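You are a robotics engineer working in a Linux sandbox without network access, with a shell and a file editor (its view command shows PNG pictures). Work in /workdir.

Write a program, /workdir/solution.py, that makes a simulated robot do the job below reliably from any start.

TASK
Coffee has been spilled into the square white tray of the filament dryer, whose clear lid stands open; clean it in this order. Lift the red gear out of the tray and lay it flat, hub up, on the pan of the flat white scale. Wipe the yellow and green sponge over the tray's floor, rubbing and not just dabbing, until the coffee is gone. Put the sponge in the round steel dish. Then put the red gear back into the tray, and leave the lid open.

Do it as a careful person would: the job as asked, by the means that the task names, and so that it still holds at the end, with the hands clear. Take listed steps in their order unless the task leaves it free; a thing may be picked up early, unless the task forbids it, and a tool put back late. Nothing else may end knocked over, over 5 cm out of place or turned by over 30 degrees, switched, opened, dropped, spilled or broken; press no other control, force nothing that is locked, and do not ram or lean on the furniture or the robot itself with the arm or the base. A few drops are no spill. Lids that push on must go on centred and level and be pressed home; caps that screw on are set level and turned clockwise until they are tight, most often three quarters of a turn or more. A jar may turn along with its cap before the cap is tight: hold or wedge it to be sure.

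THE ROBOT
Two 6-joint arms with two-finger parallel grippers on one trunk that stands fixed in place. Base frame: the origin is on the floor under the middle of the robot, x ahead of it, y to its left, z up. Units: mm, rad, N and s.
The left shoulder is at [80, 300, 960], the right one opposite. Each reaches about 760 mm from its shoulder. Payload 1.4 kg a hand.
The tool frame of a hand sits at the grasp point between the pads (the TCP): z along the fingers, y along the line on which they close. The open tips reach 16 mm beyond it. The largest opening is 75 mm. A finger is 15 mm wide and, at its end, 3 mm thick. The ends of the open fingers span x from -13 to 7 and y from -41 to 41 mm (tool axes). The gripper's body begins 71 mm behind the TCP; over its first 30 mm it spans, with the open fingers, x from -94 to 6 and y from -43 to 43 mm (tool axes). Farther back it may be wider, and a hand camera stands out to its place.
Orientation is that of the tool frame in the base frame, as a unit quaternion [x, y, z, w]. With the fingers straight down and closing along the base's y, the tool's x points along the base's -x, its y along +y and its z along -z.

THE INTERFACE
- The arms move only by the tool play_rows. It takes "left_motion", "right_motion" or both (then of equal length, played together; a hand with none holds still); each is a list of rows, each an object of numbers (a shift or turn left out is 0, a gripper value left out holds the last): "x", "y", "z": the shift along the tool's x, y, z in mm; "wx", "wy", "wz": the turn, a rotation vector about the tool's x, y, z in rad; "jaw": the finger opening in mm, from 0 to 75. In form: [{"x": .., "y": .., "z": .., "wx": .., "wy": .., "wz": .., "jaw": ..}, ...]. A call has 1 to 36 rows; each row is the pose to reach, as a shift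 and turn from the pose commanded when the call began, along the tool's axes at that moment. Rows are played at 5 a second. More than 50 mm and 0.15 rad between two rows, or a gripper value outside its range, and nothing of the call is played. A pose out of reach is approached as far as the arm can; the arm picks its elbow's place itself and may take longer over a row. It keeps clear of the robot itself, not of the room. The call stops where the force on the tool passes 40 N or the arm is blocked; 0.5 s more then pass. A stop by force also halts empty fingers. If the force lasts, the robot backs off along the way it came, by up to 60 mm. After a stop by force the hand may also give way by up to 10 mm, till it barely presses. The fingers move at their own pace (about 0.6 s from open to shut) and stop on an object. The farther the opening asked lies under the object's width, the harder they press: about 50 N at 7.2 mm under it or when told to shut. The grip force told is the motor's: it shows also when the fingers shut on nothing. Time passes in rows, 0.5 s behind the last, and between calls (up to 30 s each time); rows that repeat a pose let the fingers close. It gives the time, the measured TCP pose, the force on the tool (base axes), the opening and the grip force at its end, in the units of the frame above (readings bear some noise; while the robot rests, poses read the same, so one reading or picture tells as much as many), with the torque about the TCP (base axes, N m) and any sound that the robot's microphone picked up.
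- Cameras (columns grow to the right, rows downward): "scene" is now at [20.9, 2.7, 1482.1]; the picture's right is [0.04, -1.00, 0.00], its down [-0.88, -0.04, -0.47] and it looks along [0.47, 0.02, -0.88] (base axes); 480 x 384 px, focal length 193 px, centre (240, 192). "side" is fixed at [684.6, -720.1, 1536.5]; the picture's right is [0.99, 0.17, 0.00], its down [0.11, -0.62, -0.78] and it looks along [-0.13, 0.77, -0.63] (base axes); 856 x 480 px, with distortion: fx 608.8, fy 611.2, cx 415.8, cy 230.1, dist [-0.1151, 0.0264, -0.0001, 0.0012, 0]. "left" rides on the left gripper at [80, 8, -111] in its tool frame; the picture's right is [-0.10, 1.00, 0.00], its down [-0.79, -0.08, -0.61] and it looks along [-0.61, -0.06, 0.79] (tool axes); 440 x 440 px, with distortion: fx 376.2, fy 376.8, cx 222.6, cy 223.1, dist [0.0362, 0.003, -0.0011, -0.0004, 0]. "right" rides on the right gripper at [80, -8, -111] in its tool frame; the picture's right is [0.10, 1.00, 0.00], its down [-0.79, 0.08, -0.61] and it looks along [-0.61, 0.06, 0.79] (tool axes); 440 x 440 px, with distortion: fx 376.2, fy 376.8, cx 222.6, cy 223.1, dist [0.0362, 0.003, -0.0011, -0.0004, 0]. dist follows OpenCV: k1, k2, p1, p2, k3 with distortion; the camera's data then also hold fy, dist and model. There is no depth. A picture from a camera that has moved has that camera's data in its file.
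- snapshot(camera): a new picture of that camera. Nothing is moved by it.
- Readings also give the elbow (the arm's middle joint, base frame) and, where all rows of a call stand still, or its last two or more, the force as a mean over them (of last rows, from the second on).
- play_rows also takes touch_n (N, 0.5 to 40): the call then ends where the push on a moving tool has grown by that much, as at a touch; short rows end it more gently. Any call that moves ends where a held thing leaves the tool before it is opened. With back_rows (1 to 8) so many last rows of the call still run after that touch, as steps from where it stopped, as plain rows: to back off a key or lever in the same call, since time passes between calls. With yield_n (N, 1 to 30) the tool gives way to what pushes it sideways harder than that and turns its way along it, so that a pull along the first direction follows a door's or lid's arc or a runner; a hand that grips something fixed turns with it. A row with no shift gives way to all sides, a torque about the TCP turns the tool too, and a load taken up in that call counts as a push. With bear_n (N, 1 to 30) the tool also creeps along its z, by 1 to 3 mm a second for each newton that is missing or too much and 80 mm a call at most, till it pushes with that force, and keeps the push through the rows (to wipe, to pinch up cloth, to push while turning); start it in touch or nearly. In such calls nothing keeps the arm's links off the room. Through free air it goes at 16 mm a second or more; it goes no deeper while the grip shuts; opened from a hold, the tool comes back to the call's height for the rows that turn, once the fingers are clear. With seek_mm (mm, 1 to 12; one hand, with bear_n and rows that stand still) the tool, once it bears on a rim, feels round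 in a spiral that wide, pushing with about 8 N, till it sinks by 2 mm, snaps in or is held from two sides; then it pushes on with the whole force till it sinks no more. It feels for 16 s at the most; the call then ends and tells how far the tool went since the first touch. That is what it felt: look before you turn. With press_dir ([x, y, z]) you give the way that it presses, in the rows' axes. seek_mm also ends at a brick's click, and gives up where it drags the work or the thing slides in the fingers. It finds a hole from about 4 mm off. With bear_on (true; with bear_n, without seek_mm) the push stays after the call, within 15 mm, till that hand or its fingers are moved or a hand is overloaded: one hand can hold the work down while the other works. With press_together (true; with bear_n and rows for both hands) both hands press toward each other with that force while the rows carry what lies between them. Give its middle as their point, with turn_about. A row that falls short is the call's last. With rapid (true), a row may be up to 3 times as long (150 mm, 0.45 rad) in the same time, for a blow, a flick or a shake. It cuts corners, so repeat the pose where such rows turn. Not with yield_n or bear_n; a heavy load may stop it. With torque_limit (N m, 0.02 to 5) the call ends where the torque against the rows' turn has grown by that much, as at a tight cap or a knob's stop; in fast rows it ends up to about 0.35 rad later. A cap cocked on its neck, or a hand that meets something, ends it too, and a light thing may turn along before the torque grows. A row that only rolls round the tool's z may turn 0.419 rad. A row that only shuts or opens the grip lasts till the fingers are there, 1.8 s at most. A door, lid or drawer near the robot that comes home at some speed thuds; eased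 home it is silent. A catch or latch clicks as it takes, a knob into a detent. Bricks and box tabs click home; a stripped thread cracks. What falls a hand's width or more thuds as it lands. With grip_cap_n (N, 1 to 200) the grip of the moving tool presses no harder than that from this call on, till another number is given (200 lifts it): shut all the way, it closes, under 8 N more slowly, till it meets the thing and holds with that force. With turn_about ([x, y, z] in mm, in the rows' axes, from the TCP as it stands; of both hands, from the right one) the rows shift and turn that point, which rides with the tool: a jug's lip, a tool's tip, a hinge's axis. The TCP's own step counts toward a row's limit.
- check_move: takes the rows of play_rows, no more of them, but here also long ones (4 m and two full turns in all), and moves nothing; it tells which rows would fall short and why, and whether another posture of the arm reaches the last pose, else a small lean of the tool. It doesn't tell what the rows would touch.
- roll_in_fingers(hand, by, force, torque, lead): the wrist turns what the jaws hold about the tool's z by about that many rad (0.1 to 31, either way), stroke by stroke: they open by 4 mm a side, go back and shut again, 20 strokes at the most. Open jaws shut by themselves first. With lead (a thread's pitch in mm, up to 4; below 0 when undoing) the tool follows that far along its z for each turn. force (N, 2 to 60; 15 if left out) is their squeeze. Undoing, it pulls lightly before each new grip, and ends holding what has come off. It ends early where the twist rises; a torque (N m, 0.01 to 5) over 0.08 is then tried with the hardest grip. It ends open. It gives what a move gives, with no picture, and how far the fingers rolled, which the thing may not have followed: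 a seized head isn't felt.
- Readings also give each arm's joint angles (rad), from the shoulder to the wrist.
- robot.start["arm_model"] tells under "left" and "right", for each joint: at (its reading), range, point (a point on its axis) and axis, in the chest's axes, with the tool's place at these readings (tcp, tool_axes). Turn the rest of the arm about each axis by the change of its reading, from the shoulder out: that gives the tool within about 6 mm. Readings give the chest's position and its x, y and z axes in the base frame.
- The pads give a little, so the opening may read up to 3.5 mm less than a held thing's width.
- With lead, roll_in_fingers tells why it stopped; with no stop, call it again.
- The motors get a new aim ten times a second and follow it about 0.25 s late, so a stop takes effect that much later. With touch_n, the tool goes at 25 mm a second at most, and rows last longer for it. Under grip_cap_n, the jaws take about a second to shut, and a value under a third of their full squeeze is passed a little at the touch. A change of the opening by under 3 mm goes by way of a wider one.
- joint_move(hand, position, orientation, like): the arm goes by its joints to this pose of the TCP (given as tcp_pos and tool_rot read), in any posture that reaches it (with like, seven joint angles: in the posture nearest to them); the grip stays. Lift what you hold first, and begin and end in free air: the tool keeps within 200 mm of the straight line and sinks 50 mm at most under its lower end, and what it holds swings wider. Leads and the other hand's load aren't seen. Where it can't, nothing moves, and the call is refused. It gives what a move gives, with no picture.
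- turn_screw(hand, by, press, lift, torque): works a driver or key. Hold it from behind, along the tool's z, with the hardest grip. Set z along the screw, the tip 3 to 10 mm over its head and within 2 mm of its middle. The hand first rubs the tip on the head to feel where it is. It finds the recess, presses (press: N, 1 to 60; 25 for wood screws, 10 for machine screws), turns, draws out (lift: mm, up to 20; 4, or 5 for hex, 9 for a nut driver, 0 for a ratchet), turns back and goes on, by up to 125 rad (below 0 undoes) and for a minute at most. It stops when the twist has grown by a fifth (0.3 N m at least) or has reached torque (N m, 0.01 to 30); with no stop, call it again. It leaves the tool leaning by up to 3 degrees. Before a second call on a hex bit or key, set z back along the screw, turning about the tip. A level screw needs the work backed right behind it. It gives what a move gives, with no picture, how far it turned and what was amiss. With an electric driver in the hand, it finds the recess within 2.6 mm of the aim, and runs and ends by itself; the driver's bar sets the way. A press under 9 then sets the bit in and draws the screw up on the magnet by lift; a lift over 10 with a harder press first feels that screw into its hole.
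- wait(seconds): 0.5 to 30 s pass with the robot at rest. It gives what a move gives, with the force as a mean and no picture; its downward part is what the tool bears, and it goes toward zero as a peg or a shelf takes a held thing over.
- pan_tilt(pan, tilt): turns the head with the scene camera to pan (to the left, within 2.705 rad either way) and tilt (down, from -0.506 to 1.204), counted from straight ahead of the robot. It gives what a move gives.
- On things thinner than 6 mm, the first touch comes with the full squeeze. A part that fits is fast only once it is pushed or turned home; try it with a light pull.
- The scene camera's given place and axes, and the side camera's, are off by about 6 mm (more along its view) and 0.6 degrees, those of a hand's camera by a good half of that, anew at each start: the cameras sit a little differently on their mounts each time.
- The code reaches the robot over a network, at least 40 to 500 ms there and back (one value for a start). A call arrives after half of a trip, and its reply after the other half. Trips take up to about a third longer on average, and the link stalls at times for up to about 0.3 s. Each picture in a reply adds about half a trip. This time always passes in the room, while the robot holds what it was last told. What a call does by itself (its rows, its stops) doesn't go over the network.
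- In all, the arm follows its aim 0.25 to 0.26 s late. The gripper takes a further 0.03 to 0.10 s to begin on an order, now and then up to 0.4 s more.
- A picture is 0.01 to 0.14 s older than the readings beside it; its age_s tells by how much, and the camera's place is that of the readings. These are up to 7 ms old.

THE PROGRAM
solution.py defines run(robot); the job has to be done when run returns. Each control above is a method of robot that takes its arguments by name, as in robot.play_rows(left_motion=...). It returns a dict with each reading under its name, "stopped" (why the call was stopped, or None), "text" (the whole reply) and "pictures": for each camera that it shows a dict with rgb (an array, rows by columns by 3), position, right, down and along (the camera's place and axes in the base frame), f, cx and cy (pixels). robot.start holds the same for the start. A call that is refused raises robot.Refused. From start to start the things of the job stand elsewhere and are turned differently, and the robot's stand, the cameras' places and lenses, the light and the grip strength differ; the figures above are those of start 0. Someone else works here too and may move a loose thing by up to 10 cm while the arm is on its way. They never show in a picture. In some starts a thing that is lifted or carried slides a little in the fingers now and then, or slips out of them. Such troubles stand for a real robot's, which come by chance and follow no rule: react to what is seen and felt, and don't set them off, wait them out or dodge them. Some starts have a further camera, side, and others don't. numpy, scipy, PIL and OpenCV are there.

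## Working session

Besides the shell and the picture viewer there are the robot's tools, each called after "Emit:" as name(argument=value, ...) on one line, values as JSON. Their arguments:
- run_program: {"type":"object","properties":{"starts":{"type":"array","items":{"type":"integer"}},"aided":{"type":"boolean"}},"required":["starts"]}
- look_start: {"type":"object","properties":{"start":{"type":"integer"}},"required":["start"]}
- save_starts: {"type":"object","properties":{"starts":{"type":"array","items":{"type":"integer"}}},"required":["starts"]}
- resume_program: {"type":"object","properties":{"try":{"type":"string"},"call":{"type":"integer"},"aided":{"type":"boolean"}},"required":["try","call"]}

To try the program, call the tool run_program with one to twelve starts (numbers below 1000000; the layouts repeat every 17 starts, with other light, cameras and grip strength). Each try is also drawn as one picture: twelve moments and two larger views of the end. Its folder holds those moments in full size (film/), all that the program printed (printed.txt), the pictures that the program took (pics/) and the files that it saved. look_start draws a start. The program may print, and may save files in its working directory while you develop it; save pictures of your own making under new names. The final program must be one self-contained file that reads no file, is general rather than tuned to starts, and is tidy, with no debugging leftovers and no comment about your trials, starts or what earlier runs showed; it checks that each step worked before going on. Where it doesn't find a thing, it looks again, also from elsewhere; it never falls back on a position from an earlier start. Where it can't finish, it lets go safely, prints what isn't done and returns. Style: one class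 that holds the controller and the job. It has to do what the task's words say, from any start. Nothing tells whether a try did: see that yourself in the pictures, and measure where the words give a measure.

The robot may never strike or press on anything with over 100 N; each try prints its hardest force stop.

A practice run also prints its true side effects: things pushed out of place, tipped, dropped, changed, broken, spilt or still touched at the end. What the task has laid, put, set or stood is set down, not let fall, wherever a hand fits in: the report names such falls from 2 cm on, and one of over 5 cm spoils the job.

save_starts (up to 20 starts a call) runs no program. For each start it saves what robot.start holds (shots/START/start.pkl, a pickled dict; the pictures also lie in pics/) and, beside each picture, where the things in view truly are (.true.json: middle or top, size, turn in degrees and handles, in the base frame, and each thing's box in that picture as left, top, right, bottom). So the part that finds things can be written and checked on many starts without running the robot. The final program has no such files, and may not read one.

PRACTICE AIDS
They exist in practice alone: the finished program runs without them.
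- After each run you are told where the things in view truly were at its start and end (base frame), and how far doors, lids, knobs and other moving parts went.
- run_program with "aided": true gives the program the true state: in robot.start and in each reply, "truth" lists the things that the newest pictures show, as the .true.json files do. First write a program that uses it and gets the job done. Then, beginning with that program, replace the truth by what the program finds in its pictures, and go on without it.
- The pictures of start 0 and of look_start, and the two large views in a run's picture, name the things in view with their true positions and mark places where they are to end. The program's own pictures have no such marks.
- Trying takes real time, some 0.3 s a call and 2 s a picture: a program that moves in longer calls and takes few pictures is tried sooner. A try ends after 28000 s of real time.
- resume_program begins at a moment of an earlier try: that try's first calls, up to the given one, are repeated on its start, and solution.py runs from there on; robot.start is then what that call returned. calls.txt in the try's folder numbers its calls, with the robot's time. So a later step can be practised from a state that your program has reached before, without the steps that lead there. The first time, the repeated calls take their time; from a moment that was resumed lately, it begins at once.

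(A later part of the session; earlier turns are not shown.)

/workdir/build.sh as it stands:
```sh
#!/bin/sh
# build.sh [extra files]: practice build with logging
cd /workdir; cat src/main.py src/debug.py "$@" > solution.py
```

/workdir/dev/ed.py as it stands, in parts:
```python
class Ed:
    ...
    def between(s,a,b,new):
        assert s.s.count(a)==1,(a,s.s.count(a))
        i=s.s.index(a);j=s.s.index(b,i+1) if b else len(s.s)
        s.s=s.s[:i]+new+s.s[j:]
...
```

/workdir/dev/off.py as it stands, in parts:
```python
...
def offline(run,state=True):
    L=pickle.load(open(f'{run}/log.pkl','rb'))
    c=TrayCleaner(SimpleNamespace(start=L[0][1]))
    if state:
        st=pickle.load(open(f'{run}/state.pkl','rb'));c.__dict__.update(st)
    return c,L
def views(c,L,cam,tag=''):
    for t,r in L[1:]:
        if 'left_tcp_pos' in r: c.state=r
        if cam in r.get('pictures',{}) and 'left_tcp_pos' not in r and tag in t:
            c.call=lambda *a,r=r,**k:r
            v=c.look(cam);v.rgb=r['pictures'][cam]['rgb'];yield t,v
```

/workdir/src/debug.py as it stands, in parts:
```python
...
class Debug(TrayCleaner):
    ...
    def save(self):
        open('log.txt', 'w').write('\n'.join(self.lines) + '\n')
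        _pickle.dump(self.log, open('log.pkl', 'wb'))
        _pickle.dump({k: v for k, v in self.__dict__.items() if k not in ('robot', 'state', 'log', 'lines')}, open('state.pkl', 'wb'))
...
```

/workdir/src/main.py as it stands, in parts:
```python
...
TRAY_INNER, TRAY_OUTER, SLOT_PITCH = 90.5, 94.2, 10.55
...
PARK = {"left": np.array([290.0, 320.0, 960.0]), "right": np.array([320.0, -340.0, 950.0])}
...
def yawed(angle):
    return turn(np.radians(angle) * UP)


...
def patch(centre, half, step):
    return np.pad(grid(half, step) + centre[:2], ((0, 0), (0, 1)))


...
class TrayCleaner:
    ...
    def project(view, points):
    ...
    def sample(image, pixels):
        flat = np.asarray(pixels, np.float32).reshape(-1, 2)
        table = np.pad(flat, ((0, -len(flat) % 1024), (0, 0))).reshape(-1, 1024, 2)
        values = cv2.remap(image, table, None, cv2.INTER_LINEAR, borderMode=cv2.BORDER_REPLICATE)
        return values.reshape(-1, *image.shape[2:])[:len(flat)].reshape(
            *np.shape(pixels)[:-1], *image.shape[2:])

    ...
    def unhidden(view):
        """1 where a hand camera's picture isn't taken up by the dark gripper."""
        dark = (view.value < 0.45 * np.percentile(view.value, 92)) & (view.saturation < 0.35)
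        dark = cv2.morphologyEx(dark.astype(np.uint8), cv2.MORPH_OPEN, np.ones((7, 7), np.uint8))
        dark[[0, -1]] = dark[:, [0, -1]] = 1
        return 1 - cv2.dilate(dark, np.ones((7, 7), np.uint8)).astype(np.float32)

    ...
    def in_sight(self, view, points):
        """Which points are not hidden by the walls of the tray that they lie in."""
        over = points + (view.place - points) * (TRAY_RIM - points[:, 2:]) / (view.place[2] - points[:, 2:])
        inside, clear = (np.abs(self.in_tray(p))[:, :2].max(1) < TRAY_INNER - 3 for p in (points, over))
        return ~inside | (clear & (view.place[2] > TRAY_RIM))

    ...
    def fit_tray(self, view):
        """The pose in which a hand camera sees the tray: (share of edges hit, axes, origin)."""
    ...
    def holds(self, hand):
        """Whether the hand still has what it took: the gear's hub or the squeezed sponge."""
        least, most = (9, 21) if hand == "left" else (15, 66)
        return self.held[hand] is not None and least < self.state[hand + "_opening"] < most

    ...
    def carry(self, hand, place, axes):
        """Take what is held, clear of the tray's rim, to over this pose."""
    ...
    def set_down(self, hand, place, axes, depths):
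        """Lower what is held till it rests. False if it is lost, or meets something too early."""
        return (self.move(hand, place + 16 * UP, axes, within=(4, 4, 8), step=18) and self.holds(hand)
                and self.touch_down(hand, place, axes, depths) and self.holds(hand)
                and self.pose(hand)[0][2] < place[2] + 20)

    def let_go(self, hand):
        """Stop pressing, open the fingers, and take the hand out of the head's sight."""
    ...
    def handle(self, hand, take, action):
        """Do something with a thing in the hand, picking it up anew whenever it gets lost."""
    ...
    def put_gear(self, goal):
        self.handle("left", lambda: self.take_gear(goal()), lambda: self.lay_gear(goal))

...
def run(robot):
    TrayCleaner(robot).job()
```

```bash
cd /workdir; cat dev/ed.py; cat dev/off.py; cat > /tmp/e.py <<'EOF'
import sys; sys.path.insert(0,'/workdir/dev')
from ed import Ed
with Ed() as e:
    e.between('    def job(self):','def run(robot):','''    def give_up(self):
        """Set down what the hands hold where they took it, and clear them away."""
        for hand in PARK:
            held = self.held[hand]
            for _ in range(3):
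                try:
                    if self.holds(hand) and self.carry(hand, held.place, held.axes):
                        rests = self.set_down(hand, held.place, held.axes, (0, 8))
                    else:
                        rests = False
                    if rests or not self.holds(hand):
                        self.let_go(hand)
                        break
                except self.robot.Refused:
                    continue
            else:
                print(f"The {hand} hand could not be freed and cleared away.")

    def job(self):
        steps = {"look over the bench": self.survey,
                 "lay the gear on the scale": lambda: self.put_gear(self.on_pan),
                 "wipe the tray clean": self.wipe,
                 "put the sponge in the dish": lambda: self.handle("right", self.take_sponge, self.lay_sponge),
                 "put the gear back into the tray": lambda: self.put_gear(lambda: self.home)}
        for number, step in enumerate(steps.values()):
            try:
                step()
            except (RuntimeError, self.robot.Refused) as trouble:
                self.give_up()
                print(f"Stopped: {trouble}. Not done: {'; '.join(list(steps)[number:])}.")
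                return
        print("All steps are done.")


''')
EOF
python3 /tmp/e.py; tail -45 src/main.py; ./build.sh; python3 -c "import ast;ast.parse(open('solution.py').read())"
```

```text
class Ed:
    def __init__(s,f='/workdir/src/main.py'): s.f=f;s.s=open(f).read()
    def between(s,a,b,new):
        assert s.s.count(a)==1,(a,s.s.count(a))
        i=s.s.index(a);j=s.s.index(b,i+1) if b else len(s.s)
        s.s=s.s[:i]+new+s.s[j:]
    def rep(s,a,b):
        assert s.s.count(a)==1,(a,s.s.count(a))
        s.s=s.s.replace(a,b)
    def __enter__(s): return s
    def __exit__(s,t,*a):
        if t is None: compile(s.s,s.f,'exec');open(s.f,'w').write(s.s)
import sys;sys.path[:0]=['/workdir/dev','/workdir/src']
from main import *
import pickle
from geo import pics
np.set_printoptions(precision=1,suppress=True,linewidth=200)
def offline(run,state=True):
    L=pickle.load(open(f'{run}/log.pkl','rb'))
    c=TrayCleaner(SimpleNamespace(start=L[0][1]))
    if state:
        st=pickle.load(open(f'{run}/state.pkl','rb'));c.__dict__.update(st)
    return c,L
def views(c,L,cam,tag=''):
    for t,r in L[1:]:
        if 'left_tcp_pos' in r: c.state=r
        if cam in r.get('pictures',{}) and 'left_tcp_pos' not in r and tag in t:
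            c.call=lambda *a,r=r,**k:r
            v=c.look(cam);v.rgb=r['pictures'][cam]['rgb'];yield t,v
        self.pan, self.pan_yaw = self.find("scale", self.spot_pan)
        self.dish = self.find("dish", self.spot_dish)
        self.gear, self.sponge = self.tray, (self.tray + self.dish) / 2
        self.find_gear()
        self.find_sponge()
        self.home = (self.gear + self.tray) / 2
        self.register("left", self.tray_yaw, self.home)
        self.park("left")

    def give_up(self):
        """Set down what the hands hold where they took it, and clear them away."""
        for hand in PARK:
            held = self.held[hand]
            for _ in range(3):
                try:
                    if self.holds(hand) and self.carry(hand, held.place, held.axes):
                        rests = self.set_down(hand, held.place, held.axes, (0, 8))
                    else:
                        rests = False
                    if rests or not self.holds(hand):
                        self.let_go(hand)
                        break
                except self.robot.Refused:
                    continue
            else:
                print(f"The {hand} hand could not be freed and cleared away.")

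    def job(self):
        steps = {"look over the bench": self.survey,
                 "lay the gear on the scale": lambda: self.put_gear(self.on_pan),
                 "wipe the tray clean": self.wipe,
                 "put the sponge in the dish": lambda: self.handle("right", self.take_sponge, self.lay_sponge),
                 "put the gear back into the tray": lambda: self.put_gear(lambda: self.home)}
        for number, step in enumerate(steps.values()):
            try:
                step()
            except (RuntimeError, self.robot.Refused) as trouble:
                self.give_up()
                print(f"Stopped: {trouble}. Not done: {'; '.join(list(steps)[number:])}.")
                return
        print("All steps are done.")


def run(robot):
    TrayCleaner(robot).job()
```

Emit:
run_program(starts=[311,318,342,343,346], aided=true)

```text
start 311: the program ran to its end; ended at 161 s after 113 calls; force stops 0; side effects: none; picture: runs/011_start311/film.png
truly, at the start (base frame, mm): printed gear middle [601.0, 99.0, 818.0], turned -45.0 degrees; parts scale pan top [426.0, 151.0, 778.0], turned -45.0 degrees; sponge middle [571.0, -183.0, 776.0]; marble dish middle [786.0, -133.0, 781.0], turned 134.0 degrees; dryer chamber top [601.0, 35.0, 809.0], turned -45.0 degrees; printed bearing block middle [431.0, 346.0, 771.0], turned -45.0 degrees; print key middle [554.0, 378.0, 790.0], slid to -0.0 (shut 0.0, open 2.0); parts scale middle [414.0, 138.0, 769.0], turned -45.0 degrees; printer stop key middle [579.0, 353.0, 790.0], slid to -0.0 (shut 0.0, open 2.0); build plate middle [559.0, 488.0, 847.0], turned -45.0 degrees; filament spool middle [286.0, 499.0, 782.0], turned -25.0 degrees; bed carriage middle [559.0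, 488.0, 836.0], slid to 0.0 (shut 0.0, open 130.0); parts scale tare button middle [392.0, 38.0, 779.0], slid to -0.0 (shut 0.0, open 2.0); glue stick middle [378.0, 612.0, 808.0], turned -45.0 degrees; filament printer middle [624.0, 522.0, 943.0], turned -45.0 degrees; print head middle [601.0, 531.0, 1017.0], slid to 0.0 (shut -60.0, open 60.0)
truly, at the end (base frame, mm): printed gear middle [601.0, 63.0, 818.0], turned -44.0 degrees; parts scale pan top [426.0, 151.0, 778.0], turned -45.0 degrees; sponge middle [790.0, -143.0, 790.0]; marble dish middle [786.0, -133.0, 781.0], turned 134.0 degrees; dryer chamber top [601.0, 35.0, 809.0], turned -45.0 degrees; printed bearing block middle [431.0, 346.0, 771.0], turned -45.0 degrees; filament spool middle [286.0, 499.0, 782.0], turned -25.0 degrees; parts scale middle [414.0, 138.0, 769.0], turned -45.0 degrees; build plate middle [559.0, 488.0, 847.0], turned -45.0 degrees; bed carriage middle [559.0, 488.0, 836.0], slid to 0.0 (shut 0.0, open 130.0); glue stick middle [378.0, 612.0, 808.0], turned -45.0 degrees; parts scale tare button middle [392.0, 38.0, 779.0], slid to -0.0 (shut 0.0, open 2.0); print head middle [601.0, 531.0, 1017.0], slid to 0.0 (shut -60.0, open 60.0); print head cable middle [632.0, 456.0, 1094.0]; filament tube middle [582.0, 548.0, 1114.0]; printer gantry middle [611.0, 572.0, 1027.0], slid to 0.0 (shut 0.0, open 135.0)
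truly, parts that move: print key slides from 0 (shut) to 2 (open) mm: -0 at the start, -0 to -0 on the way, -0 at the end; printer stop key slides from 0 (shut) to 2 (open) mm: -0 at the start, -0 to -0 on the way, -0 at the end; bed carriage slides from 0 (shut) to 130 (open) mm: 0 at the start, 0 to 0 on the way, 0 at the end; parts scale tare button slides from 0 (shut) to 2 (open) mm: -0 at the start, -0 to -0 on the way, -0 at the end; print head slides from -60 (shut) to 60 (open) mm: 0 at the start, 0 to 0 on the way, 0 at the end; printer switch turns from -12 (shut) to 12 (open) degrees: -12 at the start, -12 to -12 on the way, -12 at the end; filament dryer lid turns from 0 (shut) to 105 (open) degrees: 105 at the start, 105 to 105 on the way, 105 at the end; turntable switch turns from -12 (shut) to 12 (open) degrees: -12 at the start, -12 to -12 on the way, -12 at the end
All steps are done.

start 318: the program ran to its end; ended at 325 s after 172 calls; force stops 0; side effects: none; picture: runs/011_start318/film.png
truly, at the start (base frame, mm): printed gear middle [566.0, 134.0, 818.0], turned -45.0 degrees; parts scale pan top [391.0, 186.0, 778.0], turned -45.0 degrees; sponge middle [504.0, -121.0, 776.0]; marble dish middle [763.0, -120.0, 781.0], turned -53.0 degrees; dryer chamber top [566.0, 71.0, 809.0], turned -45.0 degrees; printed bearing block middle [396.0, 382.0, 771.0], turned -45.0 degrees; parts scale middle [378.0, 173.0, 769.0], turned -45.0 degrees; parts scale tare button middle [356.0, 74.0, 779.0], slid to -0.0 (shut 0.0, open 2.0); build plate middle [523.0, 523.0, 847.0], turned -45.0 degrees; bed carriage middle [523.0, 523.0, 836.0], slid to 0.0 (shut 0.0, open 130.0); filament spool middle [251.0, 534.0, 782.0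], turned -25.0 degrees; filament dryer middle [566.0, 71.0, 802.0], turned -45.0 degrees; filament dryer lid middle [667.0, 172.0, 940.0], turned to 105.0 degrees (shut 0.0, open 105.0); filament printer middle [588.0, 557.0, 943.0], turned -45.0 degrees; print head middle [566.0, 566.0, 1017.0], slid to 0.0 (shut -60.0, open 60.0); print head cable middle [597.0, 492.0, 1094.0]
truly, at the end (base frame, mm): printed gear middle [397.0, 176.0, 787.0], turned -45.0 degrees; parts scale pan top [391.0, 186.0, 778.0], turned -45.0 degrees; sponge middle [510.0, -122.0, 776.0]; marble dish middle [763.0, -120.0, 781.0], turned -53.0 degrees; dryer chamber top [566.0, 71.0, 809.0], turned -45.0 degrees; printed bearing block middle [396.0, 382.0, 771.0], turned -45.0 degrees; parts scale middle [378.0, 173.0, 769.0], turned -45.0 degrees; filament spool middle [251.0, 534.0, 782.0], turned -25.0 degrees; parts scale tare button middle [356.0, 74.0, 779.0], slid to -0.0 (shut 0.0, open 2.0); build plate middle [523.0, 523.0, 847.0], turned -45.0 degrees; bed carriage middle [523.0, 523.0, 836.0], slid to 0.0 (shut 0.0, open 130.0); glue stick middle [343.0, 647.0, 808.0], turned -45.0 degrees; print head middle [566.0, 566.0, 1017.0], slid to 0.0 (shut -60.0, open 60.0); print head cable middle [597.0, 492.0, 1094.0]; filament tube middle [546.0, 584.0, 1114.0]; filament dryer lid middle [667.0, 172.0, 940.0], turned to 105.0 degrees (shut 0.0, open 105.0)
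truly, parts that move: parts scale tare button slides from 0 (shut) to 2 (open) mm: -0 at the start, -0 to -0 on the way, -0 at the end; bed carriage slides from 0 (shut) to 130 (open) mm: 0 at the start, 0 to 0 on the way, 0 at the end; filament dryer lid turns from 0 (shut) to 105 (open) degrees: 105 at the start, 105 to 105 on the way, 105 at the end; print head slides from -60 (shut) to 60 (open) mm: 0 at the start, 0 to 0 on the way, 0 at the end; print key slides from 0 (shut) to 2 (open) mm: -0 at the start, -0 to -0 on the way, -0 at the end; printer stop key slides from 0 (shut) to 2 (open) mm: -0 at the start, -0 to -0 on the way, -0 at the end; turntable switch turns from -12 (shut) to 12 (open) degrees: -12 at the start, -12 to -12 on the way, -12 at the end; turntable plate turns from 0 (shut) to 360 (open) degrees: 0 at the start, 0 to 0 on the way, 0 at the end
Stopped: coffee is left in the tray. Not done: wipe the tray clean; put the sponge in the dish; put the gear back into the tray.

start 342: the program ran to its end; ended at 182 s after 112 calls; force stops 0; side effects: none; picture: runs/011_start342/film.png
truly, at the start (base frame, mm): printed gear middle [495.0, 134.0, 818.0], turned -45.0 degrees; parts scale pan top [320.0, 186.0, 778.0], turned -45.0 degrees; sponge middle [503.0, -204.0, 776.0]; marble dish middle [653.0, -118.0, 781.0], turned -150.0 degrees; dryer chamber top [495.0, 71.0, 809.0], turned -45.0 degrees; printer stop key middle [473.0, 388.0, 790.0], slid to -0.0 (shut 0.0, open 2.0); print key middle [448.0, 413.0, 790.0], slid to -0.0 (shut 0.0, open 2.0); printed bearing block middle [325.0, 382.0, 771.0], turned -45.0 degrees; parts scale middle [308.0, 173.0, 769.0], turned -45.0 degrees; build plate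 middle [453.0, 523.0, 847.0], turned -45.0 degrees; bed carriage middle [453.0, 523.0, 836.0], slid to 0.0 (shut 0.0, open 130.0); filament dryer lid middle [597.0, 172.0, 940.0], turned to 105.0 degrees (shut 0.0, open 105.0); filament dryer middle [495.0, 71.0, 802.0], turned -45.0 degrees; parts scale tare button middle [286.0, 74.0, 779.0], slid to -0.0 (shut 0.0, open 2.0); filament printer middle [518.0, 557.0, 943.0], turned -45.0 degrees; lower guide tube middle [640.0, 486.0, 898.0]
truly, at the end (base frame, mm): printed gear middle [496.0, 103.0, 818.0], turned -44.0 degrees; parts scale pan top [320.0, 186.0, 778.0], turned -45.0 degrees; sponge middle [655.0, -110.0, 790.0]; marble dish middle [653.0, -118.0, 781.0], turned -150.0 degrees; dryer chamber top [495.0, 71.0, 809.0], turned -45.0 degrees; printed bearing block middle [325.0, 382.0, 771.0], turned -45.0 degrees; parts scale middle [308.0, 173.0, 769.0], turned -45.0 degrees; build plate middle [453.0, 523.0, 847.0], turned -45.0 degrees; bed carriage middle [453.0, 523.0, 836.0], slid to 0.0 (shut 0.0, open 130.0); filament spool middle [180.0, 534.0, 782.0], turned -25.0 degrees; parts scale tare button middle [286.0, 74.0, 779.0], slid to -0.0 (shut 0.0, open 2.0); print head cable middle [526.0, 492.0, 1094.0]; print head middle [495.0, 566.0, 1017.0], slid to 0.0 (shut -60.0, open 60.0); filament dryer lid middle [597.0, 172.0, 940.0], turned to 105.0 degrees (shut 0.0, open 105.0); filament tube middle [476.0, 584.0, 1114.0]; glue stick middle [272.0, 647.0, 808.0], turned -45.0 degrees
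truly, parts that move: printer stop key slides from 0 (shut) to 2 (open) mm: -0 at the start, -0 to -0 on the way, -0 at the end; print key slides from 0 (shut) to 2 (open) mm: -0 at the start, -0 to -0 on the way, -0 at the end; bed carriage slides from 0 (shut) to 130 (open) mm: 0 at the start, 0 to 0 on the way, 0 at the end; filament dryer lid turns from 0 (shut) to 105 (open) degrees: 105 at the start, 105 to 105 on the way, 105 at the end; parts scale tare button slides from 0 (shut) to 2 (open) mm: -0 at the start, -0 to -0 on the way, -0 at the end; print head slides from -60 (shut) to 60 (open) mm: 0 at the start, 0 to 0 on the way, 0 at the end; turntable switch turns from -12 (shut) to 12 (open) degrees: -12 at the start, -12 to -12 on the way, -12 at the end; turntable plate turns from 0 (shut) to 360 (open) degrees: 0 at the start, 0 to 0 on the way, 0 at the end
All steps are done.

start 343: the program ran to its end; ended at 181 s after 111 calls; force stops 0; side effects: none; picture: runs/011_start343/film.png
truly, at the start (base frame, mm): printed gear middle [566.0, 134.0, 818.0], turned -45.0 degrees; parts scale pan top [391.0, 186.0, 778.0], turned -45.0 degrees; sponge middle [564.0, -168.0, 776.0]; marble dish middle [740.0, -130.0, 781.0], turned 135.0 degrees; dryer chamber top [566.0, 71.0, 809.0], turned -45.0 degrees; printed bearing block middle [396.0, 382.0, 771.0], turned -45.0 degrees; parts scale middle [378.0, 173.0, 769.0], turned -45.0 degrees; parts scale tare button middle [356.0, 74.0, 779.0], slid to -0.0 (shut 0.0, open 2.0); build plate middle [523.0, 523.0, 847.0], turned -45.0 degrees; bed carriage middle [523.0, 523.0, 836.0], slid to 0.0 (shut 0.0, open 130.0); filament spool middle [251.0, 534.0, 782.0], turned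 -25.0 degrees; filament dryer middle [566.0, 71.0, 802.0], turned -45.0 degrees; filament dryer lid middle [667.0, 172.0, 940.0], turned to 105.0 degrees (shut 0.0, open 105.0); filament printer middle [588.0, 557.0, 943.0], turned -45.0 degrees; print head middle [566.0, 566.0, 1017.0], slid to 0.0 (shut -60.0, open 60.0); print head cable middle [597.0, 492.0, 1094.0]
truly, at the end (base frame, mm): printed gear middle [567.0, 98.0, 818.0], turned -42.0 degrees; parts scale pan top [391.0, 186.0, 778.0], turned -45.0 degrees; sponge middle [744.0, -127.0, 790.0]; marble dish middle [740.0, -130.0, 781.0], turned 135.0 degrees; dryer chamber top [566.0, 71.0, 809.0], turned -45.0 degrees; printed bearing block middle [396.0, 382.0, 771.0], turned -45.0 degrees; parts scale middle [378.0, 173.0, 769.0], turned -45.0 degrees; filament spool middle [251.0, 534.0, 782.0], turned -25.0 degrees; parts scale tare button middle [356.0, 74.0, 779.0], slid to -0.0 (shut 0.0, open 2.0); build plate middle [523.0, 523.0, 847.0], turned -45.0 degrees; bed carriage middle [523.0, 523.0, 836.0], slid to 0.0 (shut 0.0, open 130.0); glue stick middle [343.0, 647.0, 808.0], turned -45.0 degrees; print head cable middle [597.0, 492.0, 1094.0]; print head middle [566.0, 566.0, 1017.0], slid to 0.0 (shut -60.0, open 60.0); filament tube middle [546.0, 584.0, 1114.0]; filament dryer lid middle [667.0, 172.0, 940.0], turned to 105.0 degrees (shut 0.0, open 105.0)
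truly, parts that move: parts scale tare button slides from 0 (shut) to 2 (open) mm: -0 at the start, -0 to -0 on the way, -0 at the end; bed carriage slides from 0 (shut) to 130 (open) mm: 0 at the start, 0 to 0 on the way, 0 at the end; filament dryer lid turns from 0 (shut) to 105 (open) degrees: 105 at the start, 105 to 105 on the way, 105 at the end; print head slides from -60 (shut) to 60 (open) mm: 0 at the start, 0 to 0 on the way, 0 at the end; print key slides from 0 (shut) to 2 (open) mm: -0 at the start, -0 to -0 on the way, -0 at the end; printer stop key slides from 0 (shut) to 2 (open) mm: -0 at the start, -0 to -0 on the way, -0 at the end; turntable switch turns from -12 (shut) to 12 (open) degrees: -12 at the start, -12 to -12 on the way, -12 at the end; turntable plate turns from 0 (shut) to 360 (open) degrees: 0 at the start, 0 to 0 on the way, 0 at the end
All steps are done.

start 346: the program ran to its end; ended at 160 s after 111 calls; force stops 0; side effects: none; picture: runs/011_start346/film.png
truly, at the start (base frame, mm): printed gear middle [636.0, 134.0, 818.0], turned -45.0 degrees; parts scale pan top [462.0, 186.0, 778.0], turned -45.0 degrees; sponge middle [646.0, -194.0, 776.0]; marble dish middle [795.0, -107.0, 781.0], turned 125.0 degrees; dryer chamber top [636.0, 71.0, 809.0], turned -45.0 degrees; parts scale tare button middle [427.0, 74.0, 779.0], slid to -0.0 (shut 0.0, open 2.0); parts scale middle [449.0, 173.0, 769.0], turned -45.0 degrees; filament dryer switch middle [517.0, 51.0, 785.0], turned to -12.0 degrees (shut -12.0, open 12.0); printed bearing block middle [467.0, 382.0, 771.0], turned -45.0 degrees
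truly, at the end (base frame, mm): printed gear middle [638.0, 102.0, 818.0], turned -45.0 degrees; parts scale pan top [462.0, 186.0, 778.0], turned -45.0 degrees; sponge middle [795.0, -112.0, 790.0]; marble dish middle [795.0, -107.0, 781.0], turned 125.0 degrees; dryer chamber top [636.0, 71.0, 809.0], turned -45.0 degrees; printed bearing block middle [467.0, 382.0, 771.0], turned -45.0 degrees; filament spool middle [322.0, 534.0, 782.0], turned -25.0 degrees; parts scale middle [449.0, 173.0, 769.0], turned -45.0 degrees; parts scale tare button middle [427.0, 74.0, 779.0], slid to -0.0 (shut 0.0, open 2.0); print key middle [590.0, 413.0, 790.0], slid to -0.0 (shut 0.0, open 2.0); printer stop key middle [614.0, 388.0, 790.0], slid to -0.0 (shut 0.0, open 2.0); glue stick middle [414.0, 647.0, 808.0], turned -45.0 degrees; build plate middle [594.0, 523.0, 847.0], turned -45.0 degrees; bed carriage middle [594.0, 523.0, 836.0], slid to 0.0 (shut 0.0, open 130.0); filament dryer switch middle [517.0, 51.0, 785.0], turned to -12.0 degrees (shut -12.0, open 12.0); print head middle [637.0, 566.0, 1017.0], slid to 0.0 (shut -60.0, open 60.0)
truly, parts that move: parts scale tare button slides from 0 (shut) to 2 (open) mm: -0 at the start, -0 to -0 on the way, -0 at the end; filament dryer switch turns from -12 (shut) to 12 (open) degrees: -12 at the start, -12 to -12 on the way, -12 at the end; print key slides from 0 (shut) to 2 (open) mm: -0 at the start, -0 to -0 on the way, -0 at the end; printer stop key slides from 0 (shut) to 2 (open) mm: -0 at the start, -0 to -0 on the way, -0 at the end; bed carriage slides from 0 (shut) to 130 (open) mm: 0 at the start, 0 to 0 on the way, 0 at the end; print head slides from -60 (shut) to 60 (open) mm: 0 at the start,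 0 to 0 on the way, 0 at the end; filament dryer lid turns from 0 (shut) to 105 (open) degrees: 105 at the start, 105 to 105 on the way, 105 at the end; turntable switch turns from -12 (shut) to 12 (open) degrees: -12 at the start, -12 to -12 on the way, -12 at the end
All steps are done.
```

```bash
cd /workdir; for s in 311 318 342 343 346; do echo == $s; grep -E "coffee|register" runs/011_start$s/log.txt | cut -c1-110; done; grep -E " rub" runs/011_start318/log.txt | cut -c1-170 | head -32
```

```text
== 311
16 14.7s l register<survey to [540.,123.,944.] d 319.00 err [0.7,1.4,-2.7] 0.20 F [-6.9,3.1,-1.7] jaw 75.10 0.
17 snap left register<survey
    register [-6.,5.6,-5.2] [-0.2,1.6,-3.2]
48 58.1s r register<wipe to [527.,-34.,944.] d 371.00 err [0.2,0.4,-2.] 0.20 F [-8.6,-4.3,-3.1] jaw 74.90 0.00
49 snap right register<wipe
    register [-0.4,-3.9,-3.7] [-1.4,1.7,-0.]
    coffee 828 [-30.,-30.] [38.,34.]
76 110.9s l register<inspect_tray to [541.,93.,944.] d 345.00 err [-0.2,0.1,-2.] 0.20 F [-7.6,3.5,-1.] jaw 74.
77 snap left register<inspect_tray
    register [-5.7,6.2,-4.8] [-0.2,1.9,-3.1]
    coffee 0
== 318
16 17.5s l register<survey to [515.,156.,944.] d 279.00 err [-0.9,0.3,-2.3] 0.30 F [-2.1,0.4,0.4] jaw 75.10 0.
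17 snap left register<survey
    register [5.2,3.6,-3.2] [-0.9,3.4,-0.9]
45 59.1s r register<wipe to [504.,-0.,944.] d 386.00 err [-1.6,0.1,1.9] 0.30 F [-6.7,-3.5,-2.1] jaw 74.80 0.10
46 snap right register<wipe
    register [10.,-8.6,-6.5] [-0.8,3.2,1.6]
    coffee 810 [-28.,-30.] [38.,32.]
73 114.5s l register<inspect_tray to [516.,127.,944.] d 296.00 err [0.6,-0.2,-1.2] 0.30 F [-8.,2.7,-2.5] jaw 7
74 snap left register<inspect_tray
    register [5.7,6.1,-4.3] [-0.9,3.,-1.]
    coffee 9 [-68.,44.] [-68.,66.]
90 152.4s l register<inspect_tray to [516.,127.,944.] d 299.00 err [1.1,-1.4,-3.7] 0.30 F [-7.2,3.2,-2.2] jaw 
91 snap left register<inspect_tray
    register [5.7,5.4,-4.5] [-1.,3.,-0.9]
    coffee 9 [-68.,40.] [-68.,66.]
107 190.6s l register<inspect_tray to [516.,127.,944.] d 299.00 err [1.3,0.8,-2.1] 0.40 F [-4.5,2.5,-1.5] jaw 
108 snap left register<inspect_tray
    register [5.5,6.1,-4.8] [-0.9,3.,-0.9]
    coffee 13 [-68.,42.] [-68.,66.]
141 261.0s l register<inspect_tray to [516.,127.,944.] d 301.00 err [-0.8,-1.1,-3.8] 0.30 F [-0.3,0.2,-0.6] ja
142 snap left register<inspect_tray
    register [5.8,5.9,-5.] [-1.,3.1,-1.]
    coffee 8 [-68.,42.] [-68.,62.]
158 298.5s l register<inspect_tray to [516.,127.,944.] d 297.00 err [3.3,-1.7,-4.7] 0.10 F [-7.1,3.3,-2.4] jaw
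159 snap left register<inspect_tray
    register [5.7,5.8,-4.4] [-1.,3.,-0.9]
    coffee 8 [-68.,40.] [-68.,66.]
== 342
17 20.0s l register<survey to [433.,158.,944.] d 217.00 err [0.4,-0.7,-1.4] 0.30 F [-4.,1.3,-1.] jaw 74.90 0.0
18 snap left register<survey
    register [-4.9,2.3,-2.8] [-0.6,1.3,0.7]
47 66.8s r register<wipe to [422.,-2.,944.] d 353.00 err [-0.6,0.5,-0.4] 0.60 F [-3.2,-3.,-1.2] jaw 74.90 0.00
48 snap right register<wipe
    register [-0.7,4.1,-0.6] [1.7,-1.4,-4.1]
    coffee 806 [-28.,-30.] [38.,32.]
75 123.8s l register<inspect_tray to [434.,126.,944.] d 246.00 err [-0.2,-1.3,-0.9] 0.30 F [-1.3,0.4,-1.6] jaw
76 snap left register<inspect_tray
    register [-3.4,3.7,-2.3] [-0.5,1.5,0.9]
    coffee 0
== 343
16 19.0s l register<survey to [517.,171.,944.] d 273.00 err [0.6,-0.8,-1.7] 0.20 F [-7.3,2.9,-2.9] jaw 75.10 0
17 snap left register<survey
    register [7.2,16.1,-3.6] [0.5,1.9,0.5]
45 65.5s r register<wipe to [499.,14.,944.] d 397.00 err [-0.2,-1.2,-2.2] 0.20 F [-7.6,-5.,-2.7] jaw 74.80 0.1
46 snap right register<wipe
    register [6.5,3.6,-9.] [0.8,4.4,3.9]
    coffee 818 [-28.,-30.] [38.,34.]
75 124.5s l register<inspect_tray to [518.,140.,944.] d 295.00 err [-0.4,-0.9,-1.6] 0.40 F [-7.9,3.5,-2.1] jaw
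76 snap left register<inspect_tray
    register [7.,18.1,-3.8] [0.6,2.,0.6]
    coffee 0
== 346
16 15.6s l register<survey to [582.,161.,944.] d 335.00 err [-0.7,-0.7,-1.2] 0.60 F [-6.9,2.4,-1.7] jaw 75.10 
17 snap left register<survey
    register [7.5,-3.2,3.8] [0.4,-3.2,0.5]
46 57.3s r register<wipe to [568.,2.,944.] d 423.00 err [-1.7,1.5,-3.7] 0.20 F [-7.3,-4.4,-1.7] jaw 75.00 0.00
47 snap right register<wipe
    register [7.1,-3.,-6.3] [0.4,2.8,-1.1]
    coffee 818 [-28.,-28.] [38.,32.]
74 109.5s l register<inspect_tray to [583.,129.,944.] d 341.00 err [-3.2,0.7,-1.3] 0.80 F [-6.3,0.9,-2.5] jaw 
75 snap left register<inspect_tray
    register [0.3,3.7,4.2] [0.6,-2.9,0.4]
    coffee 0
60 87.7s r rub<wipe to [565.,61.,846.] d 54.00 err [0.2,-0.5,0.2] 0.60 F [0.4,0.,1.8] jaw 41.80 7.30 bend 0.99 
61 89.6s r rub<wipe to [565.,61.,832.] d 14.00 err [-2.4,0.1,1.4] 1.00 F [-0.8,-0.6,5.4] jaw 41.80 7.30 bend 1.01 
62 91.3s r rub<wipe to [556.,90.,832.] d 30.00 err [5.9,-12.7,-1.3] 2.70 F [-4.4,-6.8,6.9] jaw 42.00 8.50 bend 0.91 
63 93.2s r rub<wipe to [598.,50.,832.] d 45.00 err [-10.1,7.1,-3.3] 2.90 F [-8.2,-2.4,6.5] jaw 41.80 8.00 bend 0.83 
64 95.0s r rub<wipe to [546.,79.,832.] d 48.00 err [5.5,-4.9,-0.4] 1.40 F [7.4,1.8,3.3] jaw 41.80 7.70 bend 1.04 
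65 96.9s r rub<wipe to [588.,39.,832.] d 51.00 err [-10.,9.2,-3.7] 2.70 F [-6.5,-0.9,6.] jaw 41.80 8.00 bend 0.97 
66 98.8s r rub<wipe to [536.,69.,832.] d 47.00 err [5.6,-3.,-0.9] 1.00 F [6.5,1.7,3.1] jaw 42.10 8.30 bend 1.15 
67 100.7s r rub<wipe to [577.,28.,832.] d 52.00 err [-9.2,10.1,-3.9] 2.80 F [-3.2,2.7,4.9] jaw 41.80 7.70 bend 1.07 
68 102.6s r rub<wipe to [536.,69.,832.] d 45.00 err [5.3,-6.3,-1.5] 1.60 F [6.,1.2,3.9] jaw 42.00 8.00 bend 1.16 
69 104.4s r rub<wipe to [565.,61.,832.] d 24.00 err [-7.2,-1.2,-4.3] 2.10 F [-8.6,-3.6,6.2] jaw 42.00 8.10 bend 1.02 
70 106.5s r rub<wipe to [565.,61.,852.] d 25.00 err [-0.2,-0.5,-3.] 0.90 F [-0.1,1.6,-2.3] jaw 41.60 7.10 bend 0.99 
77 127.0s r rub<wipe to [559.,82.,846.] d 57.00 err [0.4,-2.2,0.9] 0.60 F [-3.6,-3.4,1.1] jaw 41.60 7.10 bend 0.93 
78 128.9s r rub<wipe to [559.,82.,832.] d 15.00 err [-3.4,0.5,0.1] 0.90 F [1.4,0.1,5.1] jaw 41.90 7.20 bend 0.95 
79 130.6s r rub<wipe to [547.,124.,832.] d 43.00 err [3.8,-13.4,-2.5] 3.00 F [-5.8,-8.8,5.8] jaw 41.90 7.90 bend 0.79 
80 132.2s r rub<wipe to [579.,93.,832.] d 33.00 err [-9.7,4.9,-3.7] 2.50 F [-10.,-4.7,5.2] jaw 41.80 7.60 bend 0.73 
81 133.9s r rub<wipe to [540.,117.,832.] d 34.00 err [4.8,-5.6,-0.5] 1.60 F [6.3,2.5,3.5] jaw 42.00 8.10 bend 0.88 
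82 135.6s r rub<wipe to [572.,86.,832.] d 37.00 err [-10.7,9.3,-3.3] 2.60 F [-6.5,-2.4,5.2] jaw 42.10 7.60 bend 0.82 
83 137.3s r rub<wipe to [533.,110.,832.] d 31.00 err [3.8,-3.5,-0.2] 0.90 F [6.9,3.5,1.5] jaw 42.00 8.00 bend 0.96 
84 139.0s r rub<wipe to [565.,79.,832.] d 39.00 err [-9.3,8.2,-3.2] 2.60 F [-6.2,-2.1,6.] jaw 42.30 7.90 bend 0.93 
85 140.7s r rub<wipe to [533.,110.,832.] d 32.00 err [5.7,-6.,-1.] 1.70 F [6.2,0.7,3.3] jaw 42.30 7.80 bend 0.97 
86 142.3s r rub<wipe to [559.,82.,832.] d 30.00 err [-9.3,5.2,-2.2] 2.00 F [-4.5,-1.,5.4] jaw 42.30 8.00 bend 0.96 
87 144.4s r rub<wipe to [559.,82.,852.] d 25.00 err [-1.5,-0.7,-2.] 0.50 F [0.,0.7,-2.1] jaw 41.80 7.00 bend 0.93 
94 164.9s r rub<wipe to [559.,82.,846.] d 58.00 err [-1.8,-1.3,2.8] 0.60 F [0.1,-0.7,1.5] jaw 41.80 7.60 bend 0.94 
95 166.8s r rub<wipe to [559.,82.,832.] d 17.00 err [-3.4,-2.4,-0.2] 1.40 F [-5.3,-4.7,4.9] jaw 41.80 8.10 bend 0.95 
96 168.6s r rub<wipe to [547.,124.,832.] d 45.00 err [5.2,-14.7,-2.3] 3.00 F [-4.2,-7.3,5.5] jaw 41.90 7.60 bend 0.78 
97 170.3s r rub<wipe to [579.,93.,832.] d 31.00 err [-9.9,4.4,-3.6] 2.50 F [-6.2,-1.7,6.4] jaw 41.90 8.00 bend 0.74 
98 172.0s r rub<wipe to [540.,117.,832.] d 35.00 err [4.6,-4.9,-0.7] 1.50 F [7.4,3.6,3.3] jaw 41.90 8.00 bend 0.88 
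99 173.7s r rub<wipe to [572.,86.,832.] d 37.00 err [-10.1,8.5,-3.4] 2.40 F [-6.8,-2.2,6.] jaw 42.00 7.70 bend 0.85 
100 175.3s r rub<wipe to [533.,110.,832.] d 32.00 err [3.6,-5.,-0.8] 1.10 F [7.5,3.9,2.2] jaw 41.90 8.30 bend 0.97 
101 177.0s r rub<wipe to [565.,79.,832.] d 38.00 err [-9.3,8.1,-3.4] 2.60 F [-7.8,-1.3,5.4] jaw 42.00 7.90 bend 0.92 
102 178.7s r rub<wipe to [533.,110.,832.] d 32.00 err [6.9,-6.7,-0.8] 1.90 F [5.8,2.2,4.3] jaw 42.10 8.00 bend 0.96 
103 180.4s r rub<wipe to [559.,82.,832.] d 28.00 err [-4.9,2.3,-1.4] 1.50 F [-2.7,0.5,4.9] jaw 41.80 7.50 bend 0.95 
```

View /workdir/runs/011_start318/film.png

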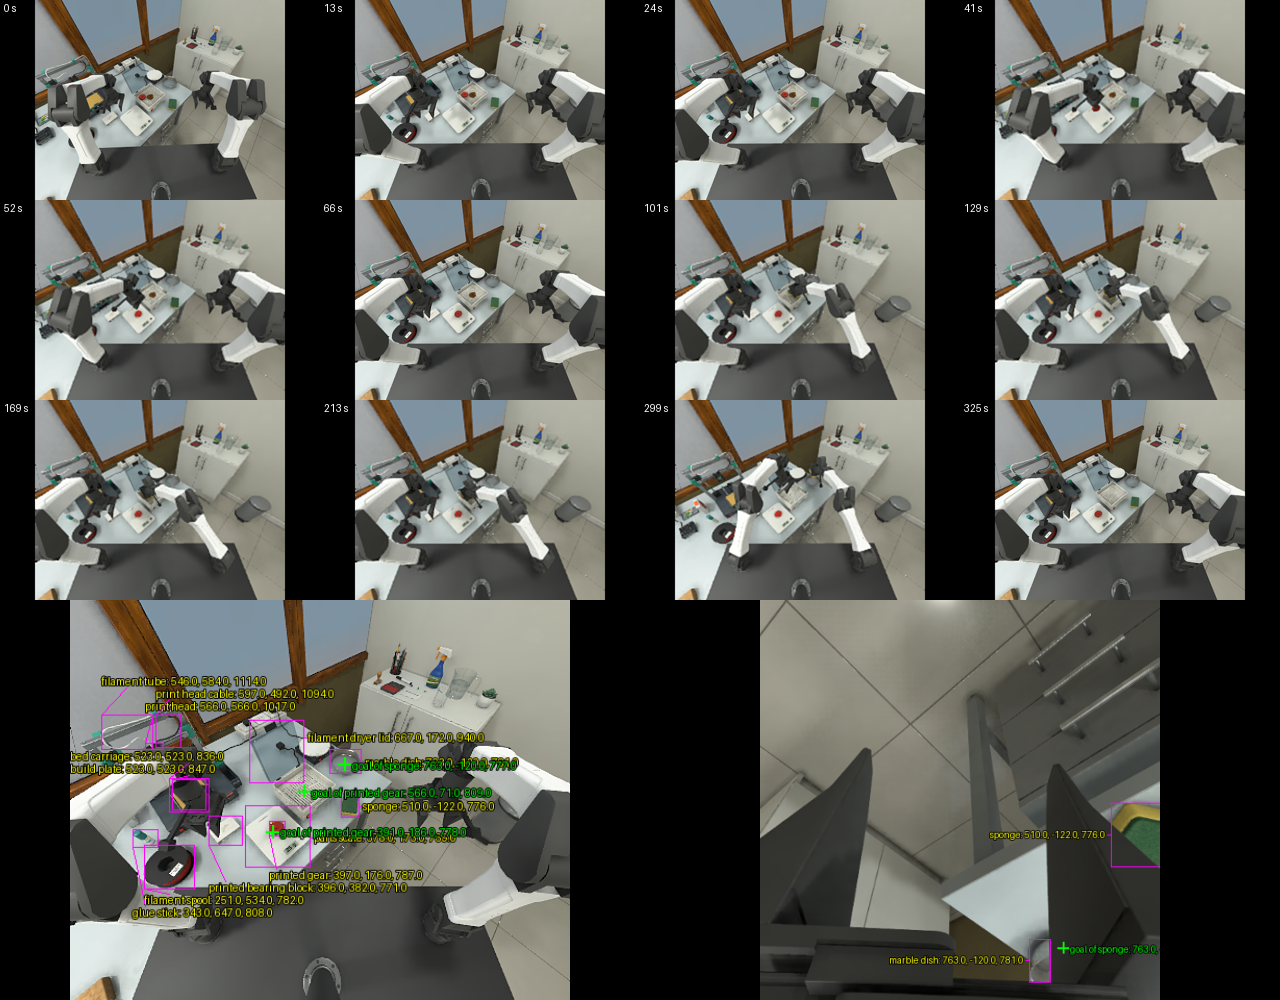

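```bash
cd /workdir; cat > /tmp/a.py <<'EOF'
import sys;sys.path[:0]=['/workdir/dev']
from off import *
from PIL import Image
tiles=[]
for run in ['011_start318','011_start311','011_start346']:
    c,L=offline('runs/'+run)
    for t,v in views(c,L,'left','inspect_tray'):
        sh,ax,o=c.fit_tray(v);e=yawed(c.tray_yaw)@ax.T
        v.place=c.tray+e@(v.place-o);v.axes=e@v.axes
        pts=patch(np.zeros(2),90,0.5)@yawed(c.tray_yaw).T+c.tray
        px=c.project(v,pts);n=361
        rgb=c.sample(np.asarray(v.rgb,np.float32),px).reshape(n,n,3)[::-1]
        tint=c.sample(cv2.GaussianBlur(v.yellow,(0,0),1.5),px).reshape(n,n)[::-1]
        tint=np.clip((tint-np.median(tint))*1500+100,0,255)
        tiles.append(np.vstack([cv2.resize(np.asarray(v.rgb),(n,n)),rgb,np.dstack([tint]*3)]).astype(np.uint8))
        break
Image.fromarray(np.hstack(tiles)).save('v/a.png')
EOF
python3 /tmp/a.py; grep -vE " rub|^    (register|calib|fit_tray)" runs/011_start318/log.txt | awk '$1>=108 && $1<=141 || /^    /' | cut -c1-150 | sed -n '/^108/,/^141/p' | head -50
```

```text
108 snap left register<inspect_tray
    coffee 13 [-68.,42.] [-68.,66.]
109 197.6s l park<inspect_tray to [296.,326.,955.] d 297.00 err [-1.7,0.4,2.6] 0.40 F [3.6,-0.3,0.3] jaw 74.50 0.00 bend 1.69 
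110 200.9s r carry<rub to [559.,82.,901.] d 294.00 err [0.3,2.9,-0.5] 0.30 F [-3.1,-2.9,0.7] jaw 41.70 7.20 bend 0.81 
    best_pose 11.16 [756.6,-134.9,799.3] head 13.55 tilt 58.00 gap 5.73 bend 0.52
122 222.2s r rise<carry to [557.,82.,897.] d 45.00 err [-1.,-1.2,0.5] 0.20 F [0.5,-0.3,-3.1] jaw 41.50 7.00 bend 0.84 
123 225.5s r carry<wipe to [757.,-135.,897.] d 294.00 err [-1.6,-0.5,-10.7] 0.70 F [1.6,0.5,-1.1] jaw 41.50 6.90 bend 0.38 
124 227.0s r carry<wipe to [757.,-135.,897.] d 11.00 err [2.,1.3,18.1] 1.30 F [-6.4,-0.9,-0.4] jaw 41.40 6.80 bend 0.30 
125 228.5s r carry<wipe to [757.,-135.,897.] d 18.00 err [-4.,-0.4,-24.9] 1.60 F [16.3,4.4,0.2] jaw 41.40 6.70 bend 0.41 
126 230.2s r rise<carry to [753.,-135.,901.] d 28.00 err [-1.7,1.,-4.6] 0.80 F [6.5,1.4,-1.4] jaw 41.40 6.70 bend 0.41 
127 233.5s r carry<rub to [559.,82.,901.] d 289.00 err [-0.5,-0.7,-7.3] 0.50 F [1.2,1.4,-0.2] jaw 41.40 7.30 bend 0.83 
    best_pose 11.16 [756.6,-134.9,799.3] head 13.55 tilt 58.00 gap 5.73 bend 0.52
139 255.0s r rise<carry to [560.,82.,897.] d 44.00 err [2.1,0.4,1.2] 0.40 F [-0.5,0.3,-3.1] jaw 41.60 6.90 bend 0.76 
140 258.3s r carry<wipe to [757.,-135.,897.] d 292.00 err [0.,0.8,1.1] 0.60 F [-11.6,-2.1,-1.5] jaw 41.60 6.60 bend 0.38 
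141 261.0s l register<inspect_tray to [516.,127.,944.] d 301.00 err [-0.8,-1.1,-3.8] 0.30 F [-0.3,0.2,-0.6] jaw 74.50 0.00 bend 0.61 
```

View /workdir/v/a.png

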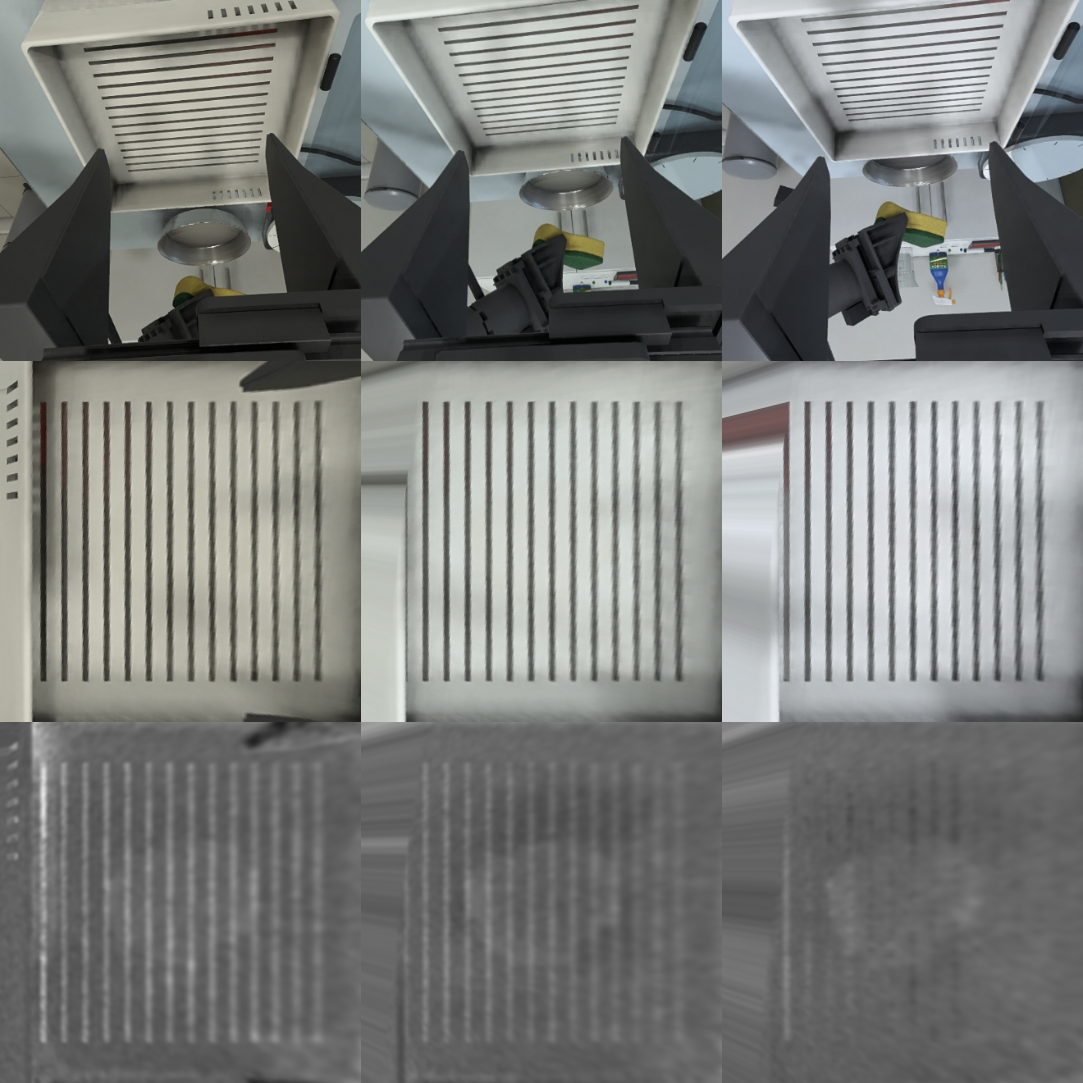

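```bash
cd /workdir; cat > dev/tint.py <<'EOF'
import sys;sys.path[:0]=['/workdir/dev']
from off import *
from PIL import Image
def lands(c,v):
    sh,ax,o=c.fit_tray(v);e=yawed(c.tray_yaw)@ax.T
    v.place=c.tray+e@(v.place-o);v.axes=e@v.axes
    xs=np.arange(-7,8)*SLOT_PITCH;ys=np.arange(-78,79,2.)
    P=np.array([[[[x+d,y,0] for d in(-1.5,0,1.5)] for x in xs] for y in ys[::-1]])
    pts=P.reshape(-1,3)@yawed(c.tray_yaw).T+c.tray
    px=c.project(v,pts)
    ok=(c.in_sight(v,pts)&(c.sample(c.unhidden(v),px)>.9)).reshape(P.shape[:3]).all(2)
    t=c.sample(cv2.GaussianBlur(v.yellow,(0,0),1.2),px).reshape(P.shape[:3]).mean(2)
    return t-np.median(t[ok]),ok
if __name__=='__main__':
  rows=[]
  for run in sys.argv[1:]:
    c,L=offline('runs/'+run);row=[];txt=run
    t,v=next(views(c,L,'right','register'));t0,ok=lands(c,v);st=(t0>.15)&ok
    txt+=' pre %.2f n=%d |'%(t0[st].mean(),st.sum())
    row.append(np.where(ok,np.clip(t0*300+100,0,255),0))
    for t,v in views(c,L,'left','inspect_tray'):
        t1,ok=lands(c,v);row.append(np.where(ok,np.clip(t1*2500+100,0,255),0))
        txt+=' mean %.3f max %.3f out %.3f|'%(t1[st&ok].mean(),t1[st&ok].max(),t1[~st&ok].max())
    print(txt)
    row=[cv2.resize(r.astype(np.uint8),(180,180),interpolation=cv2.INTER_NEAREST) for r in row]
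    rows.append(np.hstack(row+[np.zeros((180,180),np.uint8)]*(6-len(row))))
  Image.fromarray(np.vstack(rows)).save('v/a.png')
EOF
python3 dev/tint.py 011_start311 011_start318 011_start342 011_start343 011_start346 009_start309
```

```text
011_start311 pre 0.52 n=143 | mean -0.000 max 0.007 out 0.012|
011_start318 pre 0.52 n=141 | mean 0.004 max 0.009 out 0.024| mean -0.002 max 0.001 out 0.027| mean -0.002 max 0.004 out 0.027| mean -0.002 max 0.002 out 0.029| mean -0.001 max 0.003 out 0.024|
011_start342 pre 0.47 n=140 | mean -0.005 max 0.002 out 0.045|
011_start343 pre 0.45 n=142 | mean -0.001 max 0.006 out 0.025|
011_start346 pre 0.51 n=142 | mean 0.003 max 0.015 out 0.016|
009_start309 pre 0.49 n=219 | mean 0.029 max 0.460 out 0.188| mean 0.021 max 0.462 out 0.155| mean 0.019 max 0.457 out 0.178| mean 0.020 max 0.466 out 0.174| mean 0.020 max 0.457 out 0.171|
```

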